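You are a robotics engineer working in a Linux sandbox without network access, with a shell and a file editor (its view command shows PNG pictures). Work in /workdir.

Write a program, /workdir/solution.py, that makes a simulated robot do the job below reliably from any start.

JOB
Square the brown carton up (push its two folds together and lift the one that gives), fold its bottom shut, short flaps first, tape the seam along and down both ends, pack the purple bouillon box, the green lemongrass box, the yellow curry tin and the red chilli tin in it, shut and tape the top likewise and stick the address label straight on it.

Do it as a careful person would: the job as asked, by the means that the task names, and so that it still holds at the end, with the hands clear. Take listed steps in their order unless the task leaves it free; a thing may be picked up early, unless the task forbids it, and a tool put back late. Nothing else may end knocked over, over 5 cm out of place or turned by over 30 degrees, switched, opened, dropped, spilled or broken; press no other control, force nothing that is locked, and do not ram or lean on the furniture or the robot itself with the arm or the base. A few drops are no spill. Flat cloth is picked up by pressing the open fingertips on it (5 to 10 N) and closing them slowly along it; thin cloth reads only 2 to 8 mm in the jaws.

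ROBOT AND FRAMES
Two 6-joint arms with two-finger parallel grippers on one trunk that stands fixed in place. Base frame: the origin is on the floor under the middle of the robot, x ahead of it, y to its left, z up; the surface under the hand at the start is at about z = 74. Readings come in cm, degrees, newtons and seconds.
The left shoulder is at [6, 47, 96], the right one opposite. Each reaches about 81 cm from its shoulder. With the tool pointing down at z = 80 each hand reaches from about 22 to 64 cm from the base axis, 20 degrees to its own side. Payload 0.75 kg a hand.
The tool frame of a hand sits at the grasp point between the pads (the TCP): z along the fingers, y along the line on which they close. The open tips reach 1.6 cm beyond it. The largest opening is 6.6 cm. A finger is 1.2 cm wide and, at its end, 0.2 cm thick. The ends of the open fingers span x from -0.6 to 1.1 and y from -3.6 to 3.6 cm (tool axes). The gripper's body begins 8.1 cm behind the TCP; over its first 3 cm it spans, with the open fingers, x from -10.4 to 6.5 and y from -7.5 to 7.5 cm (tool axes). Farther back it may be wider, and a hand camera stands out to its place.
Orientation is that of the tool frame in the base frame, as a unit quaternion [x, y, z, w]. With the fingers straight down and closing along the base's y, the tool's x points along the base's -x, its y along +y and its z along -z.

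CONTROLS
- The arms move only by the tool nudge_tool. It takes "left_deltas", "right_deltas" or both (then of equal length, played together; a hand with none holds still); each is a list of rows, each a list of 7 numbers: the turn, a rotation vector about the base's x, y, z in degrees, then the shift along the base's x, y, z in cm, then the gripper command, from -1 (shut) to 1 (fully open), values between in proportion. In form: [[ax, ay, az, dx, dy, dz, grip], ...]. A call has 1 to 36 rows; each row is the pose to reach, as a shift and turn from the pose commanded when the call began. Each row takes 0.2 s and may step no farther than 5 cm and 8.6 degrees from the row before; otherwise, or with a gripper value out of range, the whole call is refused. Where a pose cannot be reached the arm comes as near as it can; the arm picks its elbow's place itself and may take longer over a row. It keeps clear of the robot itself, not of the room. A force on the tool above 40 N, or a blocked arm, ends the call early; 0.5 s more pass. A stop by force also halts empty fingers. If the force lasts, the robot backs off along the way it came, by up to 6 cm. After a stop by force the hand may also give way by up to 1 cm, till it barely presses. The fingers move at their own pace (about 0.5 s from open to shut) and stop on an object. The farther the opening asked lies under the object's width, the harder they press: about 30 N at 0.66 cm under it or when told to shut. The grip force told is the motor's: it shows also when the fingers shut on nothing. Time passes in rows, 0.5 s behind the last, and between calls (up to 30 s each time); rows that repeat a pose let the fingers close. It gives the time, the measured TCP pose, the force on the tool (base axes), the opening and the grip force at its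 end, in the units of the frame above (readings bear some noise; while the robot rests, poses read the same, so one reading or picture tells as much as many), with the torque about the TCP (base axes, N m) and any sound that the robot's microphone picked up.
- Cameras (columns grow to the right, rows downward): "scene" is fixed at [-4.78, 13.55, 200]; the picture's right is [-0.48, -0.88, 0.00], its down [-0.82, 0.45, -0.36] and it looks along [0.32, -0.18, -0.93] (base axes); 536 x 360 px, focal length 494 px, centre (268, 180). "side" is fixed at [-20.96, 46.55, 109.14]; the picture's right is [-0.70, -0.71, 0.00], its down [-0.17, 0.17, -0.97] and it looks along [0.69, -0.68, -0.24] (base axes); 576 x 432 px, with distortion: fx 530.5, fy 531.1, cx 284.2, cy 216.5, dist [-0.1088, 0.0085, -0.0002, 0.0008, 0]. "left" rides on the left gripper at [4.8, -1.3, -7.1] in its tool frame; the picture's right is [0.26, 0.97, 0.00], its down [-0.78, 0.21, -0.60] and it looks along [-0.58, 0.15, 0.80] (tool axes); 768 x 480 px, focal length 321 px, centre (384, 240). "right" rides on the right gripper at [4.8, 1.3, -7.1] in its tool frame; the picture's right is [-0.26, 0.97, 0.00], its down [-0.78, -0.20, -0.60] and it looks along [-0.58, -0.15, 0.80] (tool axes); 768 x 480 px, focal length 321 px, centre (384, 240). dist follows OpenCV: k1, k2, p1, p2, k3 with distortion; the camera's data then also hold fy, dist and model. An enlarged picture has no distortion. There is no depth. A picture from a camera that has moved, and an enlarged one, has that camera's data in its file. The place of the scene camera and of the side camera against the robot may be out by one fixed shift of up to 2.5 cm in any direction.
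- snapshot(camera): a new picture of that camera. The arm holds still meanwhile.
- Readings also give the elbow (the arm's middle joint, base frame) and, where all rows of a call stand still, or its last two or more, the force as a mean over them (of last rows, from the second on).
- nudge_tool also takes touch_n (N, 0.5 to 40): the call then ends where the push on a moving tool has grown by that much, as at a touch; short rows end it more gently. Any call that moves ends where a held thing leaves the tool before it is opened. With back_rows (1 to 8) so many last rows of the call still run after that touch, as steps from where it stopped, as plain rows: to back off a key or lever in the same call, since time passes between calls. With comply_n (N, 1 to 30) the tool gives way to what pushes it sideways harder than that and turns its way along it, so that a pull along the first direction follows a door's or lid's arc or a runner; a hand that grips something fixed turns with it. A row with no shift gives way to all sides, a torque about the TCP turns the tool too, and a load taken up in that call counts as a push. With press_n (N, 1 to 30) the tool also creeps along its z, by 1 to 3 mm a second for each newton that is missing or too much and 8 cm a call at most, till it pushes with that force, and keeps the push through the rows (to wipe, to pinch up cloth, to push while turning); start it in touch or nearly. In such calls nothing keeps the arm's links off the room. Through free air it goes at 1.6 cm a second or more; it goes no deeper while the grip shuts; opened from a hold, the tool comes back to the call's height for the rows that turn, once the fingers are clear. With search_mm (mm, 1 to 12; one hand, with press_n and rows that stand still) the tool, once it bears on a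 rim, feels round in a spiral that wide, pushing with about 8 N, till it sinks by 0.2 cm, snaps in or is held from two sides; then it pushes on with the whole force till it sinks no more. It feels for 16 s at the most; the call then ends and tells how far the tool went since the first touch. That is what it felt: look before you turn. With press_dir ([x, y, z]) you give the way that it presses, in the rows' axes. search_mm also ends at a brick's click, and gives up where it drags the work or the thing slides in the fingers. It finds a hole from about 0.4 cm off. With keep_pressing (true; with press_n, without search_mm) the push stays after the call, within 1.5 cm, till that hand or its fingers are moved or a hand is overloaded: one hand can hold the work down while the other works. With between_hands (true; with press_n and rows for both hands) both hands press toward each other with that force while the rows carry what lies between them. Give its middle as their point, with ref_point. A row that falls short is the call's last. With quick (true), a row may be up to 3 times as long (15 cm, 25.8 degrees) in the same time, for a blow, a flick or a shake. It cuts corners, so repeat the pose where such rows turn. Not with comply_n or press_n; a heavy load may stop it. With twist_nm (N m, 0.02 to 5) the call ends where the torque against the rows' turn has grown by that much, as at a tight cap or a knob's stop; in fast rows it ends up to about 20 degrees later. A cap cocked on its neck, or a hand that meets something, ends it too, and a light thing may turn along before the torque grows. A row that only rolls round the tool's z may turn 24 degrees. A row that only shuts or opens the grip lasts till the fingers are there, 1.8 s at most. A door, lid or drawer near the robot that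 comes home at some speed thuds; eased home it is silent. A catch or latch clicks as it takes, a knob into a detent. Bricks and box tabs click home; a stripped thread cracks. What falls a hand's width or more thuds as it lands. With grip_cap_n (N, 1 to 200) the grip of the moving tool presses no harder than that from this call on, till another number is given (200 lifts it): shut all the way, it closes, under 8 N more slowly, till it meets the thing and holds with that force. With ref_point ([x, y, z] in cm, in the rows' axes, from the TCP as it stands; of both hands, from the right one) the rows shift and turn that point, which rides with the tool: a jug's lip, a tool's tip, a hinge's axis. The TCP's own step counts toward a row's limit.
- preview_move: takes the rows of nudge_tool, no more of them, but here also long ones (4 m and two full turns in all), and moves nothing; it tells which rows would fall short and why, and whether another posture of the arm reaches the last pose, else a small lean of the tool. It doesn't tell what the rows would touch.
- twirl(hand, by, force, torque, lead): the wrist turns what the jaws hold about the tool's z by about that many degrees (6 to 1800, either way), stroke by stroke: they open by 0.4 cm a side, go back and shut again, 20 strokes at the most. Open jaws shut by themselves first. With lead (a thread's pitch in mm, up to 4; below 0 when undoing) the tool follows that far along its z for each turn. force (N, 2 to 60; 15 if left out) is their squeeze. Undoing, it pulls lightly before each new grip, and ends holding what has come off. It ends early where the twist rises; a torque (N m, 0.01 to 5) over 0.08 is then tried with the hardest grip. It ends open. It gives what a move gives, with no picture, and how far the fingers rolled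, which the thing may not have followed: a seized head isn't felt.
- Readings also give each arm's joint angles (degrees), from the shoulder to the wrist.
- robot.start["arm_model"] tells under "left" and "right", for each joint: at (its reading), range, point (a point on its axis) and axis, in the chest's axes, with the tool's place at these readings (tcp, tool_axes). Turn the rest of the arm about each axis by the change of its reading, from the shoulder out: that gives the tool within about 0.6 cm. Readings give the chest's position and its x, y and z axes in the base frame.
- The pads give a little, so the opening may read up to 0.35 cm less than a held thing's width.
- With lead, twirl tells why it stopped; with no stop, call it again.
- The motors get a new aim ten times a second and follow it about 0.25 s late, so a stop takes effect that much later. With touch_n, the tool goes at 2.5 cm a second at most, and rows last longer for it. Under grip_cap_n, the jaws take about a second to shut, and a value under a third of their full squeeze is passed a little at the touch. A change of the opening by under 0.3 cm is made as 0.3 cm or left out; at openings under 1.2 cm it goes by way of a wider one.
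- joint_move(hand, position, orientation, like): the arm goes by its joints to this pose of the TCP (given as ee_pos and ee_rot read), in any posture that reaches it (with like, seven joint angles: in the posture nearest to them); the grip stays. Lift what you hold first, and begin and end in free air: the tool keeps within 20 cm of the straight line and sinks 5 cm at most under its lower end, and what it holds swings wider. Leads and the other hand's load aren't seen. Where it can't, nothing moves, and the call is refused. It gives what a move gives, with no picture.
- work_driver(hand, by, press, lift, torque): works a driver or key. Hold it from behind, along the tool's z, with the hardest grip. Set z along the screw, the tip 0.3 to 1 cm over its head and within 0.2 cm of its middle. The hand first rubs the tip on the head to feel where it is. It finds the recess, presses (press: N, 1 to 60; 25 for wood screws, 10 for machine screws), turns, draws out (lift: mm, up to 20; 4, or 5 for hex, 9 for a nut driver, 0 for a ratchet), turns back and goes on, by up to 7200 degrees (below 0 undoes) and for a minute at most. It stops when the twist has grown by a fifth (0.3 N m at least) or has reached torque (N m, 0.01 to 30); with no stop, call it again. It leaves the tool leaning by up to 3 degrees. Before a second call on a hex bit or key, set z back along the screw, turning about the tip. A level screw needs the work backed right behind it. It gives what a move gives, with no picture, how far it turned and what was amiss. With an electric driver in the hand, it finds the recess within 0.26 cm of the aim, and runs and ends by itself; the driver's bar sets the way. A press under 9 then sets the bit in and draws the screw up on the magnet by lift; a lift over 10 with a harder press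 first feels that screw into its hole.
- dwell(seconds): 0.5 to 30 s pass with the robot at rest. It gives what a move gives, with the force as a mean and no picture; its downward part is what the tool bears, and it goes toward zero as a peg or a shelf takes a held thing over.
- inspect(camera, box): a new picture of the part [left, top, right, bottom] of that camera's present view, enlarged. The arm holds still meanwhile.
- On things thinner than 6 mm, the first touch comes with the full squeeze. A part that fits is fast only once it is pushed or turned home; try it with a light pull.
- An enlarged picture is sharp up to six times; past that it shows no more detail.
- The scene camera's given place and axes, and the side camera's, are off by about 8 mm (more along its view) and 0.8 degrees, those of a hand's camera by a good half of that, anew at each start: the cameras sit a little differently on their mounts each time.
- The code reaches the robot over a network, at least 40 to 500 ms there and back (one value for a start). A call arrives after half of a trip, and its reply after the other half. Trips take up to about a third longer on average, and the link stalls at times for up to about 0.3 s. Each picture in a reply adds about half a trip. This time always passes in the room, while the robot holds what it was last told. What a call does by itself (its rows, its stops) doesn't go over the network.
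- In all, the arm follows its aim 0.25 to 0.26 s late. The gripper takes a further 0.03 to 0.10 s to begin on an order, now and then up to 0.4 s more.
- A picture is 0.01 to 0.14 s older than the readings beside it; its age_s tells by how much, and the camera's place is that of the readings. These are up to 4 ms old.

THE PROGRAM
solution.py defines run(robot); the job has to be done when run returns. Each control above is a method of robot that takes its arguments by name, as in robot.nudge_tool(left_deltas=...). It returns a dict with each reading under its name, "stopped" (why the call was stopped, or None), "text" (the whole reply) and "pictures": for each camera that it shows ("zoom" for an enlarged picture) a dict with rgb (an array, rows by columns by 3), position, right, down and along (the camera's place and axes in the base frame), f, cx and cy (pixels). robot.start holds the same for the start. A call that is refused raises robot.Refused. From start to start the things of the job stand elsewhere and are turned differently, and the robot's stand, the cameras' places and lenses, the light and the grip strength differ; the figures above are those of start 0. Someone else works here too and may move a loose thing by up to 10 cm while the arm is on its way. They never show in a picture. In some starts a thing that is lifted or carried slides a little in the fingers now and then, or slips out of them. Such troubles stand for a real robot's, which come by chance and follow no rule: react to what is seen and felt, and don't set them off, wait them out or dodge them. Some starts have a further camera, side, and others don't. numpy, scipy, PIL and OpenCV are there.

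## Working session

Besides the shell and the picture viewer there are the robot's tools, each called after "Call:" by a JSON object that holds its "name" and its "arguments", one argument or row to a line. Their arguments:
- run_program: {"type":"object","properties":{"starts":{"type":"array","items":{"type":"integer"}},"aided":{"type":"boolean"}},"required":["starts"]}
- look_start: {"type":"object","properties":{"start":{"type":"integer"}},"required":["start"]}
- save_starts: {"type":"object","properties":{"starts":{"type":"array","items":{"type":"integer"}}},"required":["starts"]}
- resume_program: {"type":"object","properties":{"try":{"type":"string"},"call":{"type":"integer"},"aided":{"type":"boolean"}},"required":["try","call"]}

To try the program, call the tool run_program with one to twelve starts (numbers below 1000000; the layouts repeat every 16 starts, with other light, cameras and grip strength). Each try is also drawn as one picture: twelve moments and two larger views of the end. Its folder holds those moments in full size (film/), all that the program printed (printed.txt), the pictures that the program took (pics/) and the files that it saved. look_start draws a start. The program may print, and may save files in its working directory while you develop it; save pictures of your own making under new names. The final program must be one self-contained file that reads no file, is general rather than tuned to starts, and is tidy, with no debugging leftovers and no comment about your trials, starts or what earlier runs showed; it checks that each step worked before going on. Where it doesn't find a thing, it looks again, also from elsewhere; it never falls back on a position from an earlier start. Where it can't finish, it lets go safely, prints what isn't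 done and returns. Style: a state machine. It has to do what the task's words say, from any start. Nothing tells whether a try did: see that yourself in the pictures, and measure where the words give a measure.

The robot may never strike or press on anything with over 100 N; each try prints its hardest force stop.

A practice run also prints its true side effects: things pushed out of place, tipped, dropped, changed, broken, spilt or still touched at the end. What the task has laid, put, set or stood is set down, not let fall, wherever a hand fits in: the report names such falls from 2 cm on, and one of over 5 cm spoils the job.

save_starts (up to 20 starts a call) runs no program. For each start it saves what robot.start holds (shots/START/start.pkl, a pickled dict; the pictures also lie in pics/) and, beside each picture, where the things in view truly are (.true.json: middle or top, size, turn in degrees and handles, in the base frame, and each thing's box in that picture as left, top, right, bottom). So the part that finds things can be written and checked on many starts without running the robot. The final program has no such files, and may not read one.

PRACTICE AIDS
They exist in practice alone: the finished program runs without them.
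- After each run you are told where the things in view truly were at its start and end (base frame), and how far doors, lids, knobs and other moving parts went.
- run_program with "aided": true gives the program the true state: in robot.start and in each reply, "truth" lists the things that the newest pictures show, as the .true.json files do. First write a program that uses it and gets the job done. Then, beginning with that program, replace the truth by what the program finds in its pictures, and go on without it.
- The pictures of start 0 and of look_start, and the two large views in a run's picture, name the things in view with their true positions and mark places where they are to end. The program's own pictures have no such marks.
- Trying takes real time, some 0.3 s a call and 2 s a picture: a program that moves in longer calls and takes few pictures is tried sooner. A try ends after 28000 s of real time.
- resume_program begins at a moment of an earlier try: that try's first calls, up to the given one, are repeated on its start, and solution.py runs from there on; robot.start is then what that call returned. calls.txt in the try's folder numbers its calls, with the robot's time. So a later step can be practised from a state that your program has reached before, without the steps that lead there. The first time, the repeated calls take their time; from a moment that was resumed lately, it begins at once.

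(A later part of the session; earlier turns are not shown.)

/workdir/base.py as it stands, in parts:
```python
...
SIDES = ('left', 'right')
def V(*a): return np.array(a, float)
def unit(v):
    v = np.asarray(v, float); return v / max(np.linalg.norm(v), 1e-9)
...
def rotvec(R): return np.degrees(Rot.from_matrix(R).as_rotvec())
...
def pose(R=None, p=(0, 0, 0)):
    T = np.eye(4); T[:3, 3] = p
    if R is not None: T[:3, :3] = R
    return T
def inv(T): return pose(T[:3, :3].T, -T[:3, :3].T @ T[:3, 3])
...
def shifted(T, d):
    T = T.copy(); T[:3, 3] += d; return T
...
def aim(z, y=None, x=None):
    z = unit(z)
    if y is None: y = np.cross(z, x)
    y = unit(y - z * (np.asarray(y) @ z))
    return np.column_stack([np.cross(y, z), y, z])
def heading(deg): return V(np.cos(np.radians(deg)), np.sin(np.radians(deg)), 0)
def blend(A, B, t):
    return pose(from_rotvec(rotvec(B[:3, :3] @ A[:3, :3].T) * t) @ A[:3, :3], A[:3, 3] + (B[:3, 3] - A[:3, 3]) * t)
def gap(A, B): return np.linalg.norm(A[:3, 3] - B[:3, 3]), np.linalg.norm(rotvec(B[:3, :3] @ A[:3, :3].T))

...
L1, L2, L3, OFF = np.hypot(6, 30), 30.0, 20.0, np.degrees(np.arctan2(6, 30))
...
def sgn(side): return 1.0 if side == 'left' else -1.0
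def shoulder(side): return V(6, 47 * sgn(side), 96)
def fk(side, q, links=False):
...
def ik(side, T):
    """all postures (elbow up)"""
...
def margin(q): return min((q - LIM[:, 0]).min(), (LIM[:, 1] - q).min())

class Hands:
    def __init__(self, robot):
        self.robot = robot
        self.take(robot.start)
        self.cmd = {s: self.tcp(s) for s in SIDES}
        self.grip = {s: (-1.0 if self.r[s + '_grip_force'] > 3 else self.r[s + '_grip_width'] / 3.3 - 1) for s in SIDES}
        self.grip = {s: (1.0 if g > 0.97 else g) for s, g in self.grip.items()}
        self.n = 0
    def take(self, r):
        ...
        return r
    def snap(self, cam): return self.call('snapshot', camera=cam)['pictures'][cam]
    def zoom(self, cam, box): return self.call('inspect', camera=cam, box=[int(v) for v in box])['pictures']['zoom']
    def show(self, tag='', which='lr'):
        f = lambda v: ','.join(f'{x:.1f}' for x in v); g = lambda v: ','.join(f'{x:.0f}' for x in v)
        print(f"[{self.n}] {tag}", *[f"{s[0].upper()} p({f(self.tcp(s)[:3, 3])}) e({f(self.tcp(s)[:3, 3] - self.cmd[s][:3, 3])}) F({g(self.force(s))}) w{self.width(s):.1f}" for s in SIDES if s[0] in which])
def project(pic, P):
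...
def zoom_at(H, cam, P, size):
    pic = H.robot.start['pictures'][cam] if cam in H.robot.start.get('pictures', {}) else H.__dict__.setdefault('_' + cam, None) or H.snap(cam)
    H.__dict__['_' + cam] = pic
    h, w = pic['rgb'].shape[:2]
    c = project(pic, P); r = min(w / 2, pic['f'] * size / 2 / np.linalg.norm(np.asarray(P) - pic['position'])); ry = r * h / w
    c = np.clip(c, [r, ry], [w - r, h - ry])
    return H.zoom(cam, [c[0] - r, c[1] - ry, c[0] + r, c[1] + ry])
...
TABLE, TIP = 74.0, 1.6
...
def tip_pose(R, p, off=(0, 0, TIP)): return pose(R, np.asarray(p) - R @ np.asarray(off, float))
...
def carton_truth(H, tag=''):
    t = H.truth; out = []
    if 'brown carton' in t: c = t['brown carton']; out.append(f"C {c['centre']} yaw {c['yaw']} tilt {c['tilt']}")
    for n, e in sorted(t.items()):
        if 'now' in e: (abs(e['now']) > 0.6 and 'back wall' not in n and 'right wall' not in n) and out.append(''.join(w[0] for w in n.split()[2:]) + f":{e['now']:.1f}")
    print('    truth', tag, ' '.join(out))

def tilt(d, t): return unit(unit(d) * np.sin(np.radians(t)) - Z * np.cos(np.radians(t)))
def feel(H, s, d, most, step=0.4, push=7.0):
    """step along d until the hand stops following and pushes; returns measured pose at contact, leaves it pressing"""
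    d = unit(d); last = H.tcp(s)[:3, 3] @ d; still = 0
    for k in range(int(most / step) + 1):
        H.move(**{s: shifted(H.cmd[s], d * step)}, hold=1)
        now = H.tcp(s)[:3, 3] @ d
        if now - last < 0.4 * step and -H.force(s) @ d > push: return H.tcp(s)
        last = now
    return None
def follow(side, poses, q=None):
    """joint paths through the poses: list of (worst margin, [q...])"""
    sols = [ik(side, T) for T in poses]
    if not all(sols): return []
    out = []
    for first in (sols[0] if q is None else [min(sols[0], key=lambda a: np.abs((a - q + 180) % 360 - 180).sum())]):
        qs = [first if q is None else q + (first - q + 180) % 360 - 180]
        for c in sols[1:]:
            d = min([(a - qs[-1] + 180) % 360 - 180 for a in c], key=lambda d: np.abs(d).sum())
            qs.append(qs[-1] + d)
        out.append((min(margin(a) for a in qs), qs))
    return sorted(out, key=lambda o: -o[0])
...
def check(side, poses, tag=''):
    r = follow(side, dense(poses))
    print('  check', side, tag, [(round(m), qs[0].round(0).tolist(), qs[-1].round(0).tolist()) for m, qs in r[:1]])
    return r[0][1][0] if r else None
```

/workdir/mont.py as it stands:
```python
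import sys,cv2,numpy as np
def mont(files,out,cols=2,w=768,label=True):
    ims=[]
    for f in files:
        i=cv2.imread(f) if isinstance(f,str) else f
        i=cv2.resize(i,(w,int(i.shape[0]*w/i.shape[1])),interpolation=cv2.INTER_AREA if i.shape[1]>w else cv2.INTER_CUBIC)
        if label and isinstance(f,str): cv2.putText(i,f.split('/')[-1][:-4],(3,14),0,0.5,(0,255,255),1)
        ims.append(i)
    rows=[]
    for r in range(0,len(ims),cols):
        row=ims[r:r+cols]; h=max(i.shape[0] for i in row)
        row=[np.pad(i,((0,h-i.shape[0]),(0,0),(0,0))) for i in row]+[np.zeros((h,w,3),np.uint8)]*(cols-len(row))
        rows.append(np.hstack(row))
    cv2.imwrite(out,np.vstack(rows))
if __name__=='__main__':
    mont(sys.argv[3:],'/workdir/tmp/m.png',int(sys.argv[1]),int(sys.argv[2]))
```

```bash
cd /workdir
python3 - <<'EOF'
s=open('base.py').read()
a=s.index('class Hands:'); b=s.index("    def snap(self, cam)")
new='''def arm_angles(side, T):
    w = T[:3, 3] - L3 * T[:3, 2] - shoulder(side); d = min(np.linalg.norm(w), L1 + L2 - 0.05)
    a = np.degrees(np.arccos(np.clip((L1 ** 2 + d * d - L2 ** 2) / (2 * L1 * d), -1, 1)))
    b = np.degrees(np.arccos(np.clip((L1 ** 2 + L2 ** 2 - d * d) / (2 * L1 * L2), -1, 1)))
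    return V(-sgn(side) * np.degrees(np.arctan2(w[1], w[0])), np.degrees(np.arctan2(np.hypot(w[0], w[1]), w[2])) - a - OFF, 180 - b + OFF)

class Hands:
    def __init__(self, robot):
        self.robot = robot; self.truth = {}; self.n = 0
        self.take(robot.start)
        self.cmd = {s: self.tcp(s) for s in SIDES}
        self.aim = {s: self.tcp(s) for s in SIDES}
        self.grip = {s: (-1.0 if self.r[s + '_grip_force'] > 3 else self.r[s + '_grip_width'] / 3.3 - 1) for s in SIDES}
        self.grip = {s: (1.0 if g > 0.97 else g) for s, g in self.grip.items()}
        self.way = {s: np.zeros(3) for s in SIDES}
        self.slack = {s: np.array([[0, 0.12], [-0.2, 0.68], [0, 0.4]]) for s in SIDES}
        self.doubt = {s: np.array([np.diag([0.05, 0.005]), np.diag([0.2, 0.05]), np.diag([0.2, 0.03])]) for s in SIDES}
    def take(self, r):
        if 'left_ee_pos' in r: self.r = r
        if 'truth' in r: self.truth = {t['name']: t for t in r['truth']}
        return r
    def tcp(self, s): return pose(Rot.from_quat(self.r[s + '_ee_rot']).as_matrix(), self.r[s + '_ee_pos'])
    def q(self, s): return np.delete(np.array(self.r[s + '_joint angles'], float), 2)
    def force(self, s): return np.array(self.r[s + '_wrist_force'], float)
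    def width(self, s): return self.r[s + '_grip_width']
    def call(self, name, **k):
        self.n += 1
        return self.take(getattr(self.robot, name)(**k))
    def lead(self, s, path):
        """commands that carry the joints through their dead band onto the wanted poses"""
        out = []; last = arm_angles(s, self.aim[s])
        for T in path:
            q = arm_angles(s, T); step = q - last; last = q
            self.way[s] = np.clip(self.way[s] + step / 0.08, -1, 1)
            extra = self.slack[s][:, 0] + self.slack[s][:, 1] * self.way[s]
            out.append(fk(s, [*(q + extra), 0, 0, 0]) @ inv(fk(s, [*q, 0, 0, 0])) @ T)
        return out
    def learn(self, s, before):
        now = arm_angles(s, self.tcp(s)); miss = arm_angles(s, self.cmd[s]) - now
        for j in range(3):
            if abs(self.way[s][j]) == 1 and (now[j] - before[j]) * self.way[s][j] > 0.3:
                h = V(1, self.way[s][j]); P = self.doubt[s][j] + np.diag([0.02, 0.0005]); e = miss[j] - h @ self.slack[s][j]
                if abs(e) < 1.2:
                    k = P @ h / (h @ P @ h + 0.04); self.slack[s][j] += k * e; self.doubt[s][j] = P - np.outer(k, h @ P)
    def play(self, paths, grips=None, free=True, **opt):
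        """paths: side -> list of poses (one per row)"""
        n = max(len(p) for p in paths.values())
        for k in range(0, n, 36):
            args = {}; before = {s: arm_angles(s, self.tcp(s)) for s in paths}
            for s, p in paths.items():
                p = (list(p) + [p[-1]] * n)[k:min(n, k + 36)]
                g = (grips or {}).get(s, self.grip[s])
                g = [g] * n if np.isscalar(g) else (list(g) + [g[-1]] * n)
                C = self.cmd[s]; led = self.lead(s, p)
                for i, T in enumerate(led):
                    A = led[i - 1] if i else C
                    led[i] = blend(A, T, min(1, 1 / max(1e-6, *(np.array(gap(A, T)) / (4.9, 8.4)))))
                args[s + '_deltas'] = [[*map(float, rotvec(T[:3, :3] @ C[:3, :3].T)), *map(float, T[:3, 3] - C[:3, 3]), float(g[k + i])] for i, T in enumerate(led)]
                self.cmd[s], self.aim[s], self.grip[s] = led[-1].copy(), p[-1].copy(), g[k + len(p) - 1]
            r = self.call('nudge_tool', **args, **opt)
            if r['stopped'] or 'short' in r['text']:
                print('  !', self.n, r['stopped'], [l[:150] for l in r['text'].split('\\n') if 'short' in l])
                for s in paths: self.cmd[s] = self.tcp(s); self.aim[s] = self.tcp(s); self.way[s] *= 0
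                return r
            if free:
                for s in paths: self.learn(s, before[s])
        return r
    def move(self, left=None, right=None, cm=3.0, deg=6.5, gl=None, gr=None, hold=0, **opt):
        """waypoints per hand (equal count), straight between them"""
        goals = {s: (g if isinstance(g, list) else [g]) for s, g in (('left', left), ('right', right)) if g is not None}
        grips = {s: g for s, g in (('left', gl), ('right', gr)) if g is not None}
        for s in grips: goals.setdefault(s, [self.aim[s]])
        m = max(len(g) for g in goals.values())
        goals = {s: g + [g[-1]] * (m - len(g)) for s, g in goals.items()}
        paths = {s: [] for s in goals}; last = {s: self.aim[s] for s in goals}
        for i in range(m):
            n = max(1, *[int(np.ceil(max(np.array(gap(last[s], goals[s][i])) / (cm, deg)) - 1e-6)) for s in goals])
            for s in goals:
                paths[s] += [blend(last[s], goals[s][i], (k + 1) / n) for k in range(n)]
                last[s] = goals[s][i]
        for s in goals: paths[s] += [last[s]] * hold
        return self.play(paths, grips, **opt)
    def swing(self, s, T, q=None):
        if q is None:
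            c = [q for q in ik(s, T) if margin(q) > 0]
            q = min(c, key=lambda q: np.abs(q - self.q(s)).sum()) if c else None
        k = {} if q is None else dict(like=[float(v) for v in np.insert(q, 2, 0)])
        r = self.call('joint_move', hand=s, position=[float(v) for v in T[:3, 3]], orientation=[float(v) for v in Rot.from_matrix(T[:3, :3]).as_quat()], **k)
        self.cmd[s] = self.tcp(s) if r['stopped'] else T.copy()
        self.aim[s] = self.tcp(s); self.way[s] *= 0
        if r['stopped']: print('  ! swing', self.n, r['stopped'])
        return r
'''
s=s[:a]+new+s[b:]
s=s.replace("self.tcp(s)[:3, 3] - self.cmd[s][:3, 3])})","self.tcp(s)[:3, 3] - self.aim[s][:3, 3])})")
a=s.index('def feel('); b=s.index('def follow(')
s=s[:a]+'''def feel(H, s, d, most, step=0.35, lag=0.45):
    """step along d until the hand stays behind; returns measured pose at contact, leaves it pressing"""
    d = unit(d); last = H.tcp(s)[:3, 3] @ d; behind = max(-0.2, min(0.2, H.aim[s][:3, 3] @ d - last))
    for k in range(int(most / step) + 1):
        H.move(**{s: shifted(H.aim[s], d * step)}, hold=1, free=False)
        now = H.tcp(s)[:3, 3] @ d
        if now - last < 0.5 * step and H.aim[s][:3, 3] @ d - now - behind > lag: return H.tcp(s)
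        last = now
    return None
'''+s[b:]
open('base.py','w').write(s)
EOF
cat > solution.py <<'EOF'
import sys; sys.path.insert(0,'/workdir')
from base import *
def run(robot):
    H=Hands(robot)
    c=H.truth['brown carton']; u=heading(c['yaw']); v=np.cross(Z,u); o=V(*c['centre'][:2],TABLE)
    RL=aim(tilt(u,25),x=-u); RR=aim(tilt(v,30),x=u)
    s=np.sign(-RR[2,1]); off=(0,3.3*s,TIP)
    Lp=o-1*u-1*v; Rp=o+17*u-14.5*v
    q=check('right',[tip_pose(RR,Rp+Z*8,off),tip_pose(RR,Rp-Z,off),tip_pose(RR,Rp+8*v+4*Z,off)])
    H.swing('right',tip_pose(RR,Rp+Z*12,off),q); H.swing('left',tip_pose(RL,Lp+Z*12)); H.show('swung')
    H.move(left=[tip_pose(RL,Lp+Z*8),tip_pose(RL,Lp+Z*2.5)],right=[tip_pose(RR,Rp+Z*8,off),tip_pose(RR,Rp+Z*1.2,off)],hold=2,gl=-1); H.show('near')
    TL=feel(H,'left',-Z,3); TR=feel(H,'right',-Z,3); H.show('touch')
    H.move(left=shifted(TL,-Z*1.0),free=False)
    T0=shifted(TR,Z*0.35)
    H.move(right=T0,cm=0.5,hold=1,free=False); H.show('up')
    H.move(right=shifted(T0,v*2.6),cm=0.5,hold=1,free=False); H.show('fw','r'); H.snap('right')
    def tip(r,phi): return shifted(TR,v*(14.5-5.1-r*np.cos(np.radians(phi)))+Z*(0.9+r*np.sin(np.radians(phi))))
    for r,phi in ((6.7,5),(6.5,15),(6.3,25),(5.8,35),(5,45),(4.3,55)):
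        H.move(right=tip(r,phi),cm=0.5,hold=1,free=False); H.show((r,phi),'r'); carton_truth(H)
    zoom_at(H,'side',o+8*u+Z*5,50); H.snap('right')
    H.move(right=shifted(H.aim['right'],-v*4-Z*1),cm=1,hold=1); carton_truth(H)
    H.call('dwell',seconds=10); carton_truth(H); print(H.slack)
EOF
```

```text
(no output)
```

Call:
{"name": "run_program", "arguments": {
  "starts": [8],
  "aided": true
}}

```text
start 8: the program ran to its end; ended at 42 s after 26 calls; force stops 0; side effects: kit carton left is still touched; picture: runs/022_start8/film.png
truly, at the start (base frame, cm): brown carton middle [43.1, -2.4, 74.2], turned -76.0 degrees; purple bouillon box middle [36.5, 14.4, 75.6], turned 177.0 degrees; brown carton inside top [38.8, -3.4, 81.8], turned -76.0 degrees; green lemongrass box middle [39.8, 23.9, 75.7], turned 159.0 degrees; yellow curry tin middle [52.4, 16.5, 75.9], turned -108.0 degrees; red chilli tin middle [52.5, 27.1, 75.8], turned 156.0 degrees; address label middle [62.8, 21.5, 81.5], turned -105.0 degrees; brown carton left bottom flap middle [34.1, -1.0, 74.8], turned to 0.0 degrees (shut 90.0, open 0.0); brown carton front bottom flap middle [34.5, -4.5, 74.2], turned to 0.0 degrees (shut 90.0, open 0.0); brown carton left wall middle [42.3, 1.0, 74.8], turned to 2.0 degrees (shut 90.0, open 0.0); brown carton back bottom flap middle [38.0, -19.0, 75.1], turned to 0.0 degrees (shut 90.0, open 0.0); brown carton back wall middle [46.6, -17.0, 75.1], turned to 178.0 degrees (shut 90.0, open 0.0); brown carton right bottom flap middle [39.2, -22.4, 74.4], turned to -0.0 degrees (shut 90.0, open 0.0); brown carton left top flap middle [50.6, 3.0, 74.8], turned to 0.0 degrees (shut 90.0, open 0.0); brown carton front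 top flap middle [51.8, -0.3, 74.2], turned to 0.0 degrees (shut 90.0, open 0.0); brown carton right wall middle [47.5, -20.4, 74.4], turned to 2.0 degrees (shut 90.0, open 0.0)
truly, at the end (base frame, cm): brown carton middle [43.9, -3.3, 74.2], turned -77.0 degrees; purple bouillon box middle [36.5, 14.4, 75.6], turned 177.0 degrees; brown carton inside top [39.6, -4.3, 81.8], turned -77.0 degrees; green lemongrass box middle [39.8, 23.9, 75.7], turned 159.0 degrees; yellow curry tin middle [52.4, 16.5, 75.9], turned -108.0 degrees; red chilli tin middle [52.5, 27.1, 75.8], turned 156.0 degrees; address label middle [62.8, 21.5, 81.5], turned -105.0 degrees; brown carton left wall middle [43.1, 0.1, 74.8], turned to 2.0 degrees (shut 90.0, open 0.0); brown carton back bottom flap middle [38.8, -19.9, 75.1], turned to 0.0 degrees (shut 90.0, open 0.0); brown carton right bottom flap middle [40.0, -23.2, 74.4], turned to -0.0 degrees (shut 90.0, open 0.0); brown carton left bottom flap middle [34.8, -1.8, 74.8], turned to 0.0 degrees (shut 90.0, open 0.0); brown carton front bottom flap middle [35.3, -5.3, 74.2], turned to 0.0 degrees (shut 90.0, open 0.0); brown carton left top flap middle [51.3, 2.1, 74.8], turned to 0.0 degrees (shut 90.0, open 0.0); brown carton front top flap middle [52.5, -1.2, 74.2], turned to 0.0 degrees (shut 90.0, open 0.0); brown carton back wall middle [47.4, -17.9, 75.1], turned to 178.0 degrees (shut 90.0, open 0.0); brown carton right wall middle [48.2, -21.3, 74.4], turned to 2.0 degrees (shut 90.0, open 0.0)
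truly, parts that move: brown carton left bottom flap turns from 90 (shut) to 0 (open) degrees: 0 at the start, 0 to 0 on the way, 0 at the end; brown carton front bottom flap turns from 90 (shut) to 0 (open) degrees: 0 at the start, 0 to 0 on the way, 0 at the end; brown carton left wall turns from 90 (shut) to 0 (open) degrees: 2 at the start, 2 to 2 on the way, 2 at the end; brown carton back bottom flap turns from 90 (shut) to 0 (open) degrees: 0 at the start, 0 to 0 on the way, 0 at the end; brown carton back wall turns from 90 (shut) to 0 (open) degrees: 178 at the start, 178 to 178 on the way, 178 at the end; brown carton right bottom flap turns from 90 (shut) to 0 (open) degrees: -0 at the start, -0 to -0 on the way, -0 at the end; brown carton left top flap turns from 90 (shut) to 0 (open) degrees: 0 at the start, 0 to 0 on the way, 0 at the end; brown carton front top flap turns from 90 (shut) to 0 (open) degrees: 0 at the start, 0 to 0 on the way, 0 at the end
  check right  [(46, [49.0, 8.0, 131.0, -47.0, 23.0, -13.0], [42.0, 23.0, 117.0, -47.0, 19.0, -20.0])]
[2] swung L p(41.3,-0.5,86.4) e(0.0,0.0,0.0) F(-7,8,1) w6.6 R p(34.9,-22.1,88.2) e(-0.0,-0.1,-0.0) F(3,4,-3) w6.6
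[3] near L p(41.4,-0.5,76.8) e(-0.4,0.5,-1.1) F(-0,-0,5) w0.0 R p(34.8,-22.4,77.7) e(-0.3,-0.5,-0.6) F(1,1,2) w6.6
[12] touch L p(42.0,-1.1,76.8) e(0.3,-0.1,0.6) F(-3,5,11) w0.0 R p(35.0,-22.1,77.2) e(-0.1,-0.1,0.4) F(-16,-14,26) w6.6
[14] up L p(42.1,-1.3,76.8) e(0.2,-0.3,1.0) F(-8,10,14) w0.0 R p(35.0,-22.1,77.4) e(-0.1,-0.1,-0.2) F(4,4,-5) w6.6
[15] fw R p(37.6,-21.5,77.5) e(0.0,-0.0,-0.0) F(-3,-3,2) w6.6
[17] (6.7, 5) R p(37.6,-21.3,78.7) e(-0.0,0.1,-0.1) F(1,1,-5) w6.6
    truth  C [43.8, -3.2, 74.2] yaw -76.0 tilt 0 lw:2.0
[18] (6.5, 15) R p(37.9,-21.2,79.6) e(-0.1,0.1,-0.2) F(0,0,-3) w6.6
    truth  C [43.8, -3.2, 74.2] yaw -76.0 tilt 0 lw:2.0
[19] (6.3, 25) R p(38.6,-21.1,80.7) e(-0.1,0.0,-0.1) F(1,-0,-4) w6.6
    truth  C [43.8, -3.2, 74.2] yaw -76.0 tilt 0 lw:2.0
[20] (5.8, 35) R p(39.5,-20.9,81.3) e(-0.0,0.0,-0.1) F(1,-0,-4) w6.6
    truth  C [43.8, -3.2, 74.2] yaw -76.0 tilt 0 lw:2.0
[21] (5, 45) R p(40.7,-20.6,81.6) e(-0.1,0.1,-0.1) F(-4,-3,1) w6.6
    truth  C [43.8, -3.2, 74.2] yaw -76.0 tilt 0 lw:2.0
[22] (4.3, 55) R p(41.6,-20.3,81.5) e(-0.1,0.1,-0.1) F(-4,-4,1) w6.6
    truth  C [43.9, -3.2, 74.2] yaw -77.0 tilt 0 lw:2.0
    truth  C [43.9, -3.2, 74.2] yaw -77.0 tilt 0 lw:2.0
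    truth  C [43.9, -3.3, 74.2] yaw -77.0 tilt 0 lw:2.0
{'left': array([[ 0.  ,  0.12],
       [-0.75,  0.55],
       [-0.36,  0.35]]), 'right': array([[ 0.02,  0.12],
       [-0.84,  0.68],
       [-0.28,  0.36]])}
```

```bash
cd /workdir && python3 - <<'EOF'
s=open('base.py').read()
s=s.replace("if now - last < 0.5 * step and H.aim[s][:3, 3] @ d - now - behind > lag: return H.tcp(s)","if now - last < 0.5 * step and (H.aim[s][:3, 3] @ d - now - behind > lag or -H.force(s) @ d > 11): return H.tcp(s)")
s=s.replace("self.aim[s] = self.tcp(s); self.way[s] *= 0\n        if r['stopped']: print","self.aim[s] = self.tcp(s); self.way[s] *= 0; self.doubt[s][:, 0, 0] += (0.02, 0.4, 0.2)\n        if r['stopped']: print")
s=s.replace("[[0, 0.12], [-0.2, 0.68], [0, 0.4]]","[[0, 0.12], [-0.5, 0.65], [-0.2, 0.38]]")
s+='''
def frame(H):
    c = H.truth['brown carton']; u = heading(c['yaw']); return V(*c['centre'][:2], TABLE), u, np.cross(Z, u)
'''
open('base.py','w').write(s)
EOF
cat > solution.py <<'EOF'
import sys; sys.path.insert(0,'/workdir')
from base import *
def run(robot):
    H=Hands(robot)
    o,u,v=frame(H)
    RL=aim(tilt(u,25),x=-u); RR=aim(tilt(v,30),x=u)
    s=np.sign(-RR[2,1]); off=(0,3.3*s,TIP)
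    Lp=o-1*u-1*v; Rp=o+17*u-14.5*v
    q=check('right',[tip_pose(RR,Rp+Z*8,off),tip_pose(RR,Rp-Z,off),tip_pose(RR,Rp+8*v+4*Z,off)])
    H.swing('right',tip_pose(RR,Rp+Z*12,off),q); H.swing('left',tip_pose(RL,Lp+Z*12)); H.show('swung')
    H.move(left=tip_pose(RL,Lp+Z*6),right=tip_pose(RR,Rp+Z*6,off),gl=-1)
    H.move(left=tip_pose(RL,Lp+Z*2),right=tip_pose(RR,Rp+Z*1.2,off),hold=1); H.show('near')
    TL=feel(H,'left',-Z,3); TR=feel(H,'right',-Z,3); H.show('touch')
    H.move(left=shifted(TL,-Z*1.0),free=False)
    o2,u,v=frame(H); d=(o2-o)@v
    T0=shifted(TR,Z*0.35)
    H.move(right=T0,cm=0.5,hold=1,free=False); H.show('up')
    H.move(right=shifted(T0,v*(3+d)),cm=0.5,hold=1,free=False); H.show('fw','r'); H.snap('right')
    def tip(r,phi): return shifted(TR,v*(d+14.5-5.1-r*np.cos(np.radians(phi)))+Z*(0.9+r*np.sin(np.radians(phi))))
    for r,phi in ((6.4,5),(6.3,15),(6.1,25),(5.6,35),(5,45),(4.3,55)):
        H.move(right=tip(r,phi),cm=0.5,hold=1,free=False); H.show((r,phi),'r'); carton_truth(H)
    zoom_at(H,'side',o+8*u+Z*5,50); H.snap('right')
    H.move(right=shifted(H.aim['right'],-v*4-Z*1),cm=1,hold=1); carton_truth(H)
    H.call('dwell',seconds=10); carton_truth(H); print(H.slack)
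EOF
```

```text
(no output)
```

Call:
{"name": "run_program", "arguments": {
  "starts": [8],
  "aided": true
}}

```text
start 8: the program ran to its end; ended at 41 s after 25 calls; force stops 0; side effects: kit carton left is still touched; picture: runs/023_start8/film.png
truly, at the start (base frame, cm): brown carton middle [43.1, -2.4, 74.2], turned -76.0 degrees; purple bouillon box middle [36.5, 14.4, 75.6], turned 177.0 degrees; brown carton inside top [38.8, -3.4, 81.8], turned -76.0 degrees; green lemongrass box middle [39.8, 23.9, 75.7], turned 159.0 degrees; yellow curry tin middle [52.4, 16.5, 75.9], turned -108.0 degrees; red chilli tin middle [52.5, 27.1, 75.8], turned 156.0 degrees; address label middle [62.8, 21.5, 81.5], turned -105.0 degrees; brown carton left bottom flap middle [34.1, -1.0, 74.8], turned to 0.0 degrees (shut 90.0, open 0.0); brown carton front bottom flap middle [34.5, -4.5, 74.2], turned to 0.0 degrees (shut 90.0, open 0.0); brown carton left wall middle [42.3, 1.0, 74.8], turned to 2.0 degrees (shut 90.0, open 0.0); brown carton back bottom flap middle [38.0, -19.0, 75.1], turned to 0.0 degrees (shut 90.0, open 0.0); brown carton back wall middle [46.6, -17.0, 75.1], turned to 178.0 degrees (shut 90.0, open 0.0); brown carton right bottom flap middle [39.2, -22.4, 74.4], turned to -0.0 degrees (shut 90.0, open 0.0); brown carton left top flap middle [50.6, 3.0, 74.8], turned to 0.0 degrees (shut 90.0, open 0.0); brown carton front top flap middle [51.8, -0.3, 74.2], turned to 0.0 degrees (shut 90.0, open 0.0); brown carton right wall middle [47.5, -20.4, 74.4], turned to 2.0 degrees (shut 90.0, open 0.0)
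truly, at the end (base frame, cm): brown carton middle [43.7, -2.6, 74.2], turned -75.0 degrees; purple bouillon box middle [36.5, 14.4, 75.6], turned 177.0 degrees; brown carton inside top [39.4, -3.8, 81.8], turned -75.0 degrees; green lemongrass box middle [39.8, 23.9, 75.7], turned 159.0 degrees; yellow curry tin middle [52.4, 16.5, 75.9], turned -108.0 degrees; red chilli tin middle [52.5, 27.1, 75.8], turned 156.0 degrees; address label middle [62.8, 21.5, 81.5], turned -105.0 degrees; brown carton left wall middle [42.8, 0.8, 74.8], turned to 2.0 degrees (shut 90.0, open 0.0); brown carton back bottom flap middle [38.9, -19.4, 75.1], turned to -0.8 degrees (shut 90.0, open 0.0); brown carton right bottom flap middle [40.2, -22.7, 74.4], turned to -0.0 degrees (shut 90.0, open 0.0); brown carton left bottom flap middle [34.5, -1.4, 74.8], turned to 0.0 degrees (shut 90.0, open 0.0); brown carton front bottom flap middle [35.1, -4.9, 74.2], turned to 0.0 degrees (shut 90.0, open 0.0); brown carton left top flap middle [51.0, 3.0, 74.8], turned to 0.0 degrees (shut 90.0, open 0.0); brown carton front top flap middle [52.2, -0.3, 74.2], turned to 0.0 degrees (shut 90.0, open 0.0); brown carton back wall middle [47.5, -17.1, 75.1], turned to 178.0 degrees (shut 90.0, open 0.0); brown carton right wall middle [48.4, -20.5, 74.4], turned to 2.0 degrees (shut 90.0, open 0.0)
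truly, parts that move: brown carton left bottom flap turns from 90 (shut) to 0 (open) degrees: 0 at the start, 0 to 0 on the way, 0 at the end; brown carton front bottom flap turns from 90 (shut) to 0 (open) degrees: 0 at the start, 0 to 0 on the way, 0 at the end; brown carton left wall turns from 90 (shut) to 0 (open) degrees: 2 at the start, 2 to 2 on the way, 2 at the end; brown carton back bottom flap turns from 90 (shut) to 0 (open) degrees: 0 at the start, -5.4 to 0 on the way, -0.8 at the end; brown carton back wall turns from 90 (shut) to 0 (open) degrees: 178 at the start, 178 to 178 on the way, 178 at the end; brown carton right bottom flap turns from 90 (shut) to 0 (open) degrees: -0 at the start, -0 to -0 on the way, -0 at the end; brown carton left top flap turns from 90 (shut) to 0 (open) degrees: 0 at the start, 0 to 0 on the way, 0 at the end; brown carton front top flap turns from 90 (shut) to 0 (open) degrees: 0 at the start, 0 to 0 on the way, 0 at the end
  check right  [(46, [49.0, 8.0, 131.0, -47.0, 23.0, -13.0], [42.0, 23.0, 117.0, -47.0, 19.0, -20.0])]
[2] swung L p(41.2,-0.6,86.4) e(0.0,0.0,0.0) F(-7,8,1) w6.6 R p(34.9,-22.1,88.1) e(-0.0,-0.0,0.0) F(4,5,-2) w6.6
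[4] near L p(41.7,-0.8,77.3) e(-0.0,0.2,-0.2) F(-0,0,2) w0.0 R p(35.2,-21.8,78.4) e(0.1,0.1,0.1) F(1,1,2) w6.6
[11] touch L p(41.9,-0.9,76.8) e(0.2,0.1,0.4) F(-4,4,7) w0.0 R p(35.1,-21.9,77.2) e(-0.0,0.0,0.4) F(-15,-13,26) w6.6
[13] up L p(42.0,-1.0,76.8) e(0.2,-0.2,1.0) F(-6,9,11) w0.0 R p(35.1,-21.8,77.7) e(0.0,0.1,0.1) F(2,3,-4) w6.6
[14] fw R p(38.1,-21.1,77.6) e(-0.0,-0.0,-0.0) F(-4,-4,2) w6.6
[16] (6.4, 5) R p(38.2,-21.1,78.5) e(0.0,0.0,-0.2) F(1,2,-7) w6.6
    truth  C [43.6, -2.6, 74.2] yaw -75.0 tilt 0 bbf:-5.4 lw:2.0
[17] (6.3, 15) R p(38.6,-20.9,79.9) e(0.1,0.1,0.1) F(1,3,-4) w6.6
    truth  C [43.6, -2.6, 74.2] yaw -75.0 tilt 0 bbf:-0.8 lw:2.0
[18] (6.1, 25) R p(39.0,-20.7,80.8) e(0.0,0.2,0.1) F(1,0,-5) w6.6
    truth  C [43.6, -2.6, 74.2] yaw -75.0 tilt 0 bbf:-0.8 lw:2.0
[19] (5.6, 35) R p(39.9,-20.5,81.5) e(0.0,0.1,0.1) F(0,0,-2) w6.6
    truth  C [43.6, -2.6, 74.2] yaw -75.0 tilt 0 bbf:-0.8 lw:2.0
[20] (5, 45) R p(40.9,-20.3,81.7) e(0.0,0.1,0.0) F(-4,-3,1) w6.6
    truth  C [43.6, -2.6, 74.2] yaw -75.0 tilt 0 bbf:-0.8 lw:2.0
[21] (4.3, 55) R p(42.0,-20.0,81.8) e(0.0,0.2,0.1) F(-5,-3,1) w6.6
    truth  C [43.6, -2.6, 74.2] yaw -75.0 tilt 0 bbf:-0.8 lw:2.0
    truth  C [43.6, -2.6, 74.2] yaw -75.0 tilt 0 bbf:-0.8 lw:2.0
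    truth  C [43.7, -2.6, 74.2] yaw -75.0 tilt 0 bbf:-0.8 lw:2.0
{'left': array([[ 0.  ,  0.12],
       [-1.16,  0.6 ],
       [-0.27,  0.37]]), 'right': array([[ 0.01,  0.12],
       [-0.86,  0.63],
       [-0.33,  0.37]])}
```

```bash
cd /workdir && python3 mont.py 1 768 $(ls runs/023_start8/pics/*right.png | tail -2 | head -1)
```

```text
(no output)
```

View /workdir/tmp/m.png

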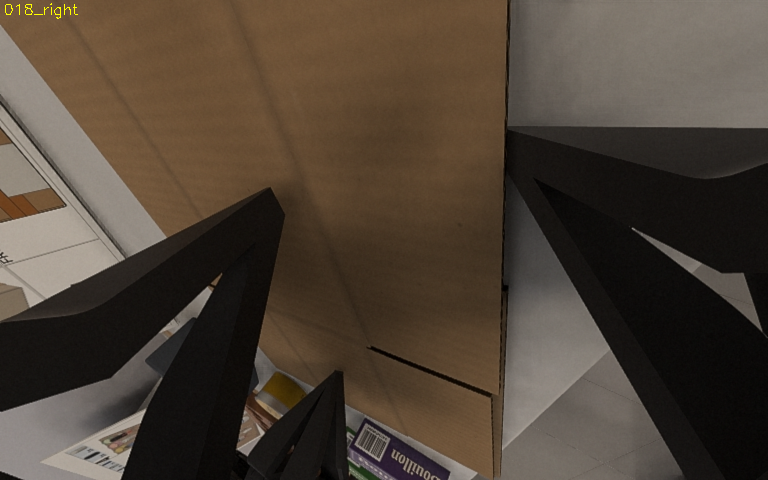

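```bash
cd /workdir && python3 - <<'EOF'
s=open('solution.py').read()
a=s.index("    H.move(right=shifted(T0,v*(3+d))")
s=s[:a]+'''    H.move(right=shifted(T0,v*2.4),cm=0.5,hold=1,free=False)
    T1=feel(H,'right',v,4); H.show('fw'); H.snap('right'); carton_truth(H)
    def tip(r,phi): return shifted(T1,v*(7.05-r*np.cos(np.radians(phi)))+Z*(0.55+r*np.sin(np.radians(phi))))
    for r,phi in ((6.7,2),(6.2,10),(5.8,20),(5.4,32),(4.8,45),(4.0,55)):
        H.move(right=tip(r,phi),cm=0.5,hold=1,free=False); H.show((r,phi),'r'); carton_truth(H)
    zoom_at(H,'side',o+8*u+Z*5,50); H.snap('right')
    H.move(right=shifted(H.aim['right'],-v*4-Z*1),cm=1,hold=1); carton_truth(H)
    H.call('dwell',seconds=10); carton_truth(H)
'''
open('solution.py','w').write(s)
EOF
```

```text
(no output)
```

Call:
{"name": "run_program", "arguments": {
  "starts": [8],
  "aided": true
}}

```text
start 8: the program crashed; ended at 31 s after 27 calls; force stops 0; side effects: kit carton left is still touched; kit carton back bottom is still touched; kit carton right bottom is still touched; picture: runs/024_start8/film.png
truly, at the start (base frame, cm): brown carton middle [43.1, -2.4, 74.2], turned -76.0 degrees; purple bouillon box middle [36.5, 14.4, 75.6], turned 177.0 degrees; brown carton inside top [38.8, -3.4, 81.8], turned -76.0 degrees; green lemongrass box middle [39.8, 23.9, 75.7], turned 159.0 degrees; yellow curry tin middle [52.4, 16.5, 75.9], turned -108.0 degrees; red chilli tin middle [52.5, 27.1, 75.8], turned 156.0 degrees; address label middle [62.8, 21.5, 81.5], turned -105.0 degrees; brown carton left bottom flap middle [34.1, -1.0, 74.8], turned to 0.0 degrees (shut 90.0, open 0.0); brown carton front bottom flap middle [34.5, -4.5, 74.2], turned to 0.0 degrees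 (shut 90.0, open 0.0); brown carton left wall middle [42.3, 1.0, 74.8], turned to 2.0 degrees (shut 90.0, open 0.0); brown carton back bottom flap middle [38.0, -19.0, 75.1], turned to 0.0 degrees (shut 90.0, open 0.0); brown carton back wall middle [46.6, -17.0, 75.1], turned to 178.0 degrees (shut 90.0, open 0.0); brown carton right bottom flap middle [39.2, -22.4, 74.4], turned to -0.0 degrees (shut 90.0, open 0.0); brown carton left top flap middle [50.6, 3.0, 74.8], turned to 0.0 degrees (shut 90.0, open 0.0); brown carton front top flap middle [51.8, -0.3, 74.2], turned to 0.0 degrees (shut 90.0, open 0.0); brown carton right wall middle [47.5, -20.4, 74.4], turned to 2.0 degrees (shut 90.0, open 0.0)
truly, at the end (base frame, cm): brown carton middle [44.6, -2.1, 74.2], turned -69.0 degrees; purple bouillon box middle [36.5, 14.4, 75.6], turned 177.0 degrees; brown carton inside top [40.5, -3.7, 81.8], turned -69.0 degrees; green lemongrass box middle [39.8, 23.9, 75.7], turned 159.0 degrees; yellow curry tin middle [52.4, 16.5, 75.9], turned -108.0 degrees; red chilli tin middle [52.5, 27.1, 75.8], turned 156.0 degrees; address label middle [62.8, 21.5, 81.5], turned -105.0 degrees; brown carton back bottom flap middle [41.7, -19.3, 75.1], turned to -0.7 degrees (shut 90.0, open 0.0); brown carton left wall middle [43.4, 1.1, 74.8], turned to 2.0 degrees (shut 90.0, open 0.0); brown carton right bottom flap middle [43.3, -22.5, 74.4], turned to -0.0 degrees (shut 90.0, open 0.0); brown carton left bottom flap middle [35.4, -1.9, 74.8], turned to 0.0 degrees (shut 90.0, open 0.0); brown carton front bottom flap middle [36.3, -5.3, 74.2], turned to 0.0 degrees (shut 90.0, open 0.0); brown carton left top flap middle [51.3, 4.2, 74.8], turned to 0.0 degrees (shut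 90.0, open 0.0); brown carton front top flap middle [52.9, 1.0, 74.2], turned to 0.0 degrees (shut 90.0, open 0.0); brown carton back wall middle [50.0, -16.1, 75.1], turned to 178.0 degrees (shut 90.0, open 0.0); brown carton right wall middle [51.3, -19.4, 74.4], turned to 2.0 degrees (shut 90.0, open 0.0)
truly, parts that move: brown carton left bottom flap turns from 90 (shut) to 0 (open) degrees: 0 at the start, 0 to 0 on the way, 0 at the end; brown carton front bottom flap turns from 90 (shut) to 0 (open) degrees: 0 at the start, 0 to 0 on the way, 0 at the end; brown carton left wall turns from 90 (shut) to 0 (open) degrees: 2 at the start, 2 to 2 on the way, 2 at the end; brown carton back bottom flap turns from 90 (shut) to 0 (open) degrees: 0 at the start, -0.7 to 0.2 on the way, -0.7 at the end; brown carton back wall turns from 90 (shut) to 0 (open) degrees: 178 at the start, 178 to 178 on the way, 178 at the end; brown carton right bottom flap turns from 90 (shut) to 0 (open) degrees: -0 at the start, -0.1 to -0 on the way, -0 at the end; brown carton left top flap turns from 90 (shut) to 0 (open) degrees: 0 at the start, 0 to 0 on the way, 0 at the end; brown carton front top flap turns from 90 (shut) to 0 (open) degrees: 0 at the start, 0 to 0 on the way, 0 at the end
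  check right  [(46, [49.0, 8.0, 131.0, -47.0, 23.0, -13.0], [42.0, 23.0, 117.0, -47.0, 19.0, -20.0])]
[2] swung L p(41.2,-0.6,86.4) e(0.0,0.0,0.0) F(-7,8,1) w6.6 R p(34.9,-22.1,88.1) e(-0.0,-0.0,0.0) F(4,5,-2) w6.6
[4] near L p(41.8,-0.8,77.3) e(0.1,0.2,-0.1) F(-0,0,2) w0.0 R p(35.2,-22.0,78.3) e(0.1,-0.1,0.1) F(1,0,2) w6.6
[11] touch L p(41.9,-0.9,76.8) e(0.1,0.1,0.4) F(-5,7,8) w0.0 R p(35.2,-22.0,77.2) e(0.0,-0.1,0.4) F(-14,-12,27) w6.6
[13] up L p(42.0,-1.1,76.8) e(0.2,-0.2,1.0) F(-7,10,13) w0.0 R p(35.0,-22.1,77.5) e(-0.1,-0.1,-0.0) F(2,2,-4) w6.6
[26] fw L p(43.0,-0.7,76.8) e(1.2,0.2,1.0) F(-1,4,9) w0.0 R p(41.3,-20.7,77.3) e(-0.3,-0.3,-0.3) F(-6,-6,3) w6.6
    truth  C [44.6, -2.1, 74.2] yaw -69.0 tilt 0 bbf:-0.7 lw:2.0
Traceback (most recent call last):
  File "solution.py", line 22, in run
    H.move(right=tip(r,phi),cm=0.5,hold=1,free=False); H.show((r,phi),'r'); carton_truth(H)
                 ~~~^^^^^^^
  File "solution.py", line 20, in tip
    def tip(r,phi): return shifted(T1,v*(7.05-r*np.cos(np.radians(phi)))+Z*(0.55+r*np.sin(np.radians(phi))))
                           ~~~~~~~^^^^^^^^^^^^^^^^^^^^^^^^^^^^^^^^^^^^^^^^^^^^^^^^^^^^^^^^^^^^^^^^^^^^^^^^^^
  File "/workdir/base.py", line 19, in shifted
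    T = T.copy(); T[:3, 3] += d; return T
        ^^^^^^
AttributeError: 'NoneType' object has no attribute 'copy'
```

```bash
cd /workdir && tail -4 runs/024_start8/calls.txt | cut -c1-200 && cat > solution.py <<'EOF'
import sys; sys.path.insert(0,'/workdir')
from base import *
def run(robot):
    H=Hands(robot)
    o,u,v=frame(H)
    T1=H.tcp('right')
    def tip(r,phi): return shifted(T1,v*(7.05-r*np.cos(np.radians(phi)))+Z*(0.55+r*np.sin(np.radians(phi))))
    for r,phi in ((6.7,2),(6.2,10),(5.8,20),(5.4,32),(4.8,45),(4.0,55)):
        H.move(right=tip(r,phi),cm=0.5,hold=1,free=False); H.show((r,phi),'r'); carton_truth(H)
    zoom_at(H,'side',o+8*u+Z*5,50); H.snap('right')
    H.move(right=shifted(H.aim['right'],-v*4-Z*1),cm=1,hold=1); carton_truth(H)
    H.call('dwell',seconds=10); carton_truth(H)
EOF
```

```text
24 28.6 s nudge_tool
25 29.7 s nudge_tool
26 30.8 s nudge_tool
27 30.9 s snapshot
```

Call:
{"name": "resume_program", "arguments": {
  "try": "024_start8",
  "call": 26,
  "aided": true
}}

```text
start 8: the program ran to its end; ended at 53 s after 11 calls; force stops 0; side effects: kit carton left is still touched; picture: runs/025_start8/film.png
truly, at the start (base frame, cm): brown carton middle [43.1, -2.4, 74.2], turned -76.0 degrees; purple bouillon box middle [36.5, 14.4, 75.6], turned 177.0 degrees; brown carton inside top [38.8, -3.4, 81.8], turned -76.0 degrees; green lemongrass box middle [39.8, 23.9, 75.7], turned 159.0 degrees; yellow curry tin middle [52.4, 16.5, 75.9], turned -108.0 degrees; red chilli tin middle [52.5, 27.1, 75.8], turned 156.0 degrees; address label middle [62.8, 21.5, 81.5], turned -105.0 degrees; brown carton left bottom flap middle [34.1, -1.0, 74.8], turned to 0.0 degrees (shut 90.0, open 0.0); brown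 carton front bottom flap middle [34.5, -4.5, 74.2], turned to 0.0 degrees (shut 90.0, open 0.0); brown carton left wall middle [42.3, 1.0, 74.8], turned to 2.0 degrees (shut 90.0, open 0.0); brown carton back bottom flap middle [38.0, -19.0, 75.1], turned to 0.0 degrees (shut 90.0, open 0.0); brown carton back wall middle [46.6, -17.0, 75.1], turned to 178.0 degrees (shut 90.0, open 0.0); brown carton right bottom flap middle [39.2, -22.4, 74.4], turned to -0.0 degrees (shut 90.0, open 0.0); brown carton left top flap middle [50.6, 3.0, 74.8], turned to 0.0 degrees (shut 90.0, open 0.0); brown carton front top flap middle [51.8, -0.3, 74.2], turned to 0.0 degrees (shut 90.0, open 0.0); brown carton right wall middle [47.5, -20.4, 74.4], turned to 2.0 degrees (shut 90.0, open 0.0)
truly, at the end (base frame, cm): brown carton middle [45.3, -1.8, 74.2], turned -58.0 degrees; purple bouillon box middle [36.5, 14.4, 75.6], turned 177.0 degrees; brown carton inside top [41.5, -4.1, 81.8], turned -58.0 degrees; green lemongrass box middle [39.8, 23.9, 75.7], turned 159.0 degrees; yellow curry tin middle [52.5, 16.9, 75.9], turned -111.0 degrees; red chilli tin middle [52.5, 27.1, 75.8], turned 156.0 degrees; address label middle [62.8, 21.5, 81.5], turned -105.0 degrees; brown carton left wall middle [43.4, 1.2, 74.8], turned to 2.0 degrees (shut 90.0, open 0.0); brown carton back bottom flap middle [45.8, -19.2, 75.5], turned to -6.5 degrees (shut 90.0, open 0.0); brown carton left bottom flap middle [36.2, -3.3, 74.8], turned to 0.0 degrees (shut 90.0, open 0.0); brown carton front bottom flap middle [37.8, -6.5, 74.2], turned to 0.0 degrees (shut 90.0, open 0.0); brown carton right bottom flap middle [48.0, -21.9, 74.5], turned to 0.4 degrees (shut 90.0, open 0.0); brown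 carton left top flap middle [50.6, 5.7, 74.9], turned to -0.7 degrees (shut 90.0, open 0.0); brown carton front top flap middle [52.8, 3.0, 74.2], turned to 1.1 degrees (shut 90.0, open 0.0); brown carton back wall middle [53.3, -14.4, 75.1], turned to 178.0 degrees (shut 90.0, open 0.0); brown carton right wall middle [55.2, -17.4, 74.4], turned to 2.0 degrees (shut 90.0, open 0.0)
truly, parts that move: brown carton left bottom flap turns from 90 (shut) to 0 (open) degrees: 0 at the start, 0 to 0 on the way, 0 at the end; brown carton front bottom flap turns from 90 (shut) to 0 (open) degrees: 0 at the start, 0 to 0 on the way, 0 at the end; brown carton left wall turns from 90 (shut) to 0 (open) degrees: 2 at the start, 2 to 2 on the way, 2 at the end; brown carton back bottom flap turns from 90 (shut) to 0 (open) degrees: 0 at the start, -21.3 to 0.2 on the way, -6.5 at the end; brown carton back wall turns from 90 (shut) to 0 (open) degrees: 178 at the start, 178 to 178 on the way, 178 at the end; brown carton right bottom flap turns from 90 (shut) to 0 (open) degrees: -0 at the start, -0.1 to 0.4 on the way, 0.4 at the end; brown carton left top flap turns from 90 (shut) to 0 (open) degrees: 0 at the start, -0.7 to 0 on the way, -0.7 at the end; brown carton front top flap turns from 90 (shut) to 0 (open) degrees: 0 at the start, 0 to 1.1 on the way, 1.1 at the end
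[1] (6.7, 2) R p(42.0,-20.6,77.9) e(0.4,-0.0,-0.2) F(1,-1,-6) w6.6
    truth  C [44.9, -2.0, 74.2] yaw -67.0 tilt 0 bbf:-4.7 lw:2.0
[2] (6.2, 10) R p(42.6,-20.5,78.5) e(0.4,-0.2,-0.4) F(-0,-1,-9) w6.6
    truth  C [45.1, -1.9, 74.2] yaw -66.0 tilt 0 bbf:-9.0 lw:2.0
[3] (5.8, 20) R p(43.0,-20.4,79.3) e(0.2,-0.3,-0.6) F(0,-2,-9) w6.6
    truth  C [45.2, -1.8, 74.2] yaw -65.0 tilt 0 bbf:-12.9 lw:2.0
[4] (5.4, 32) R p(43.9,-20.2,79.9) e(0.3,-0.4,-0.8) F(-1,-3,-11) w6.6
    truth  C [45.6, -1.6, 74.3] yaw -63.0 tilt 1 bbf:-15.3 ftf:0.8 lw:2.0
[5] (4.8, 45) R p(45.2,-19.9,80.8) e(0.5,-0.6,-0.5) F(-7,-8,-2) w6.6
    truth  C [45.9, -1.4, 74.3] yaw -60.0 tilt 1 bbf:-21.3 ftf:1.1 ltf:-0.7 lw:2.0
[6] (4.0, 55) R p(46.3,-19.7,80.7) e(0.5,-0.7,-0.4) F(-7,-10,-0) w6.6
    truth  C [46.2, -1.1, 74.3] yaw -57.0 tilt 1 bbf:-21.2 ftf:1.1 ltf:-0.7 lw:2.0
    truth  C [45.3, -1.7, 74.2] yaw -58.0 tilt 0 bbf:-6.5 ftf:1.1 ltf:-0.7 lw:2.0
    truth  C [45.3, -1.8, 74.2] yaw -58.0 tilt 0 bbf:-6.5 ftf:1.1 ltf:-0.7 lw:2.0
```

```bash
cd /workdir
for r in 004 005 006 007 008 009; do echo $r $(ls runs/${r}_*/pics/*.png | grep -v 000_ | xargs -n1 basename | tr '\n' ' '); done
```

```text
004 003_right.png 004_zoom.png 007_right.png 008_zoom.png 010_right.png 011_zoom.png 014_right.png 015_zoom.png 017_zoom.png 018_zoom.png 019_zoom.png
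005 003_zoom.png 006_zoom.png 008_zoom.png
006 011_zoom.png 018_zoom.png 022_zoom.png 028_zoom.png 031_zoom.png
007 019_zoom.png
008 001_zoom.png 002_zoom.png 004_zoom.png 005_zoom.png 007_right.png 008_zoom.png 011_right.png 012_zoom.png 014_right.png 015_zoom.png
009 019_zoom.png 021_scene.png 039_zoom.png 041_scene.png 058_zoom.png 060_scene.png
```

```bash
cd /workdir && python3 mont.py 2 768 runs/004_start0/pics/{007_right,010_right,008_zoom,015_zoom}.png
```

```text
(no output)
```

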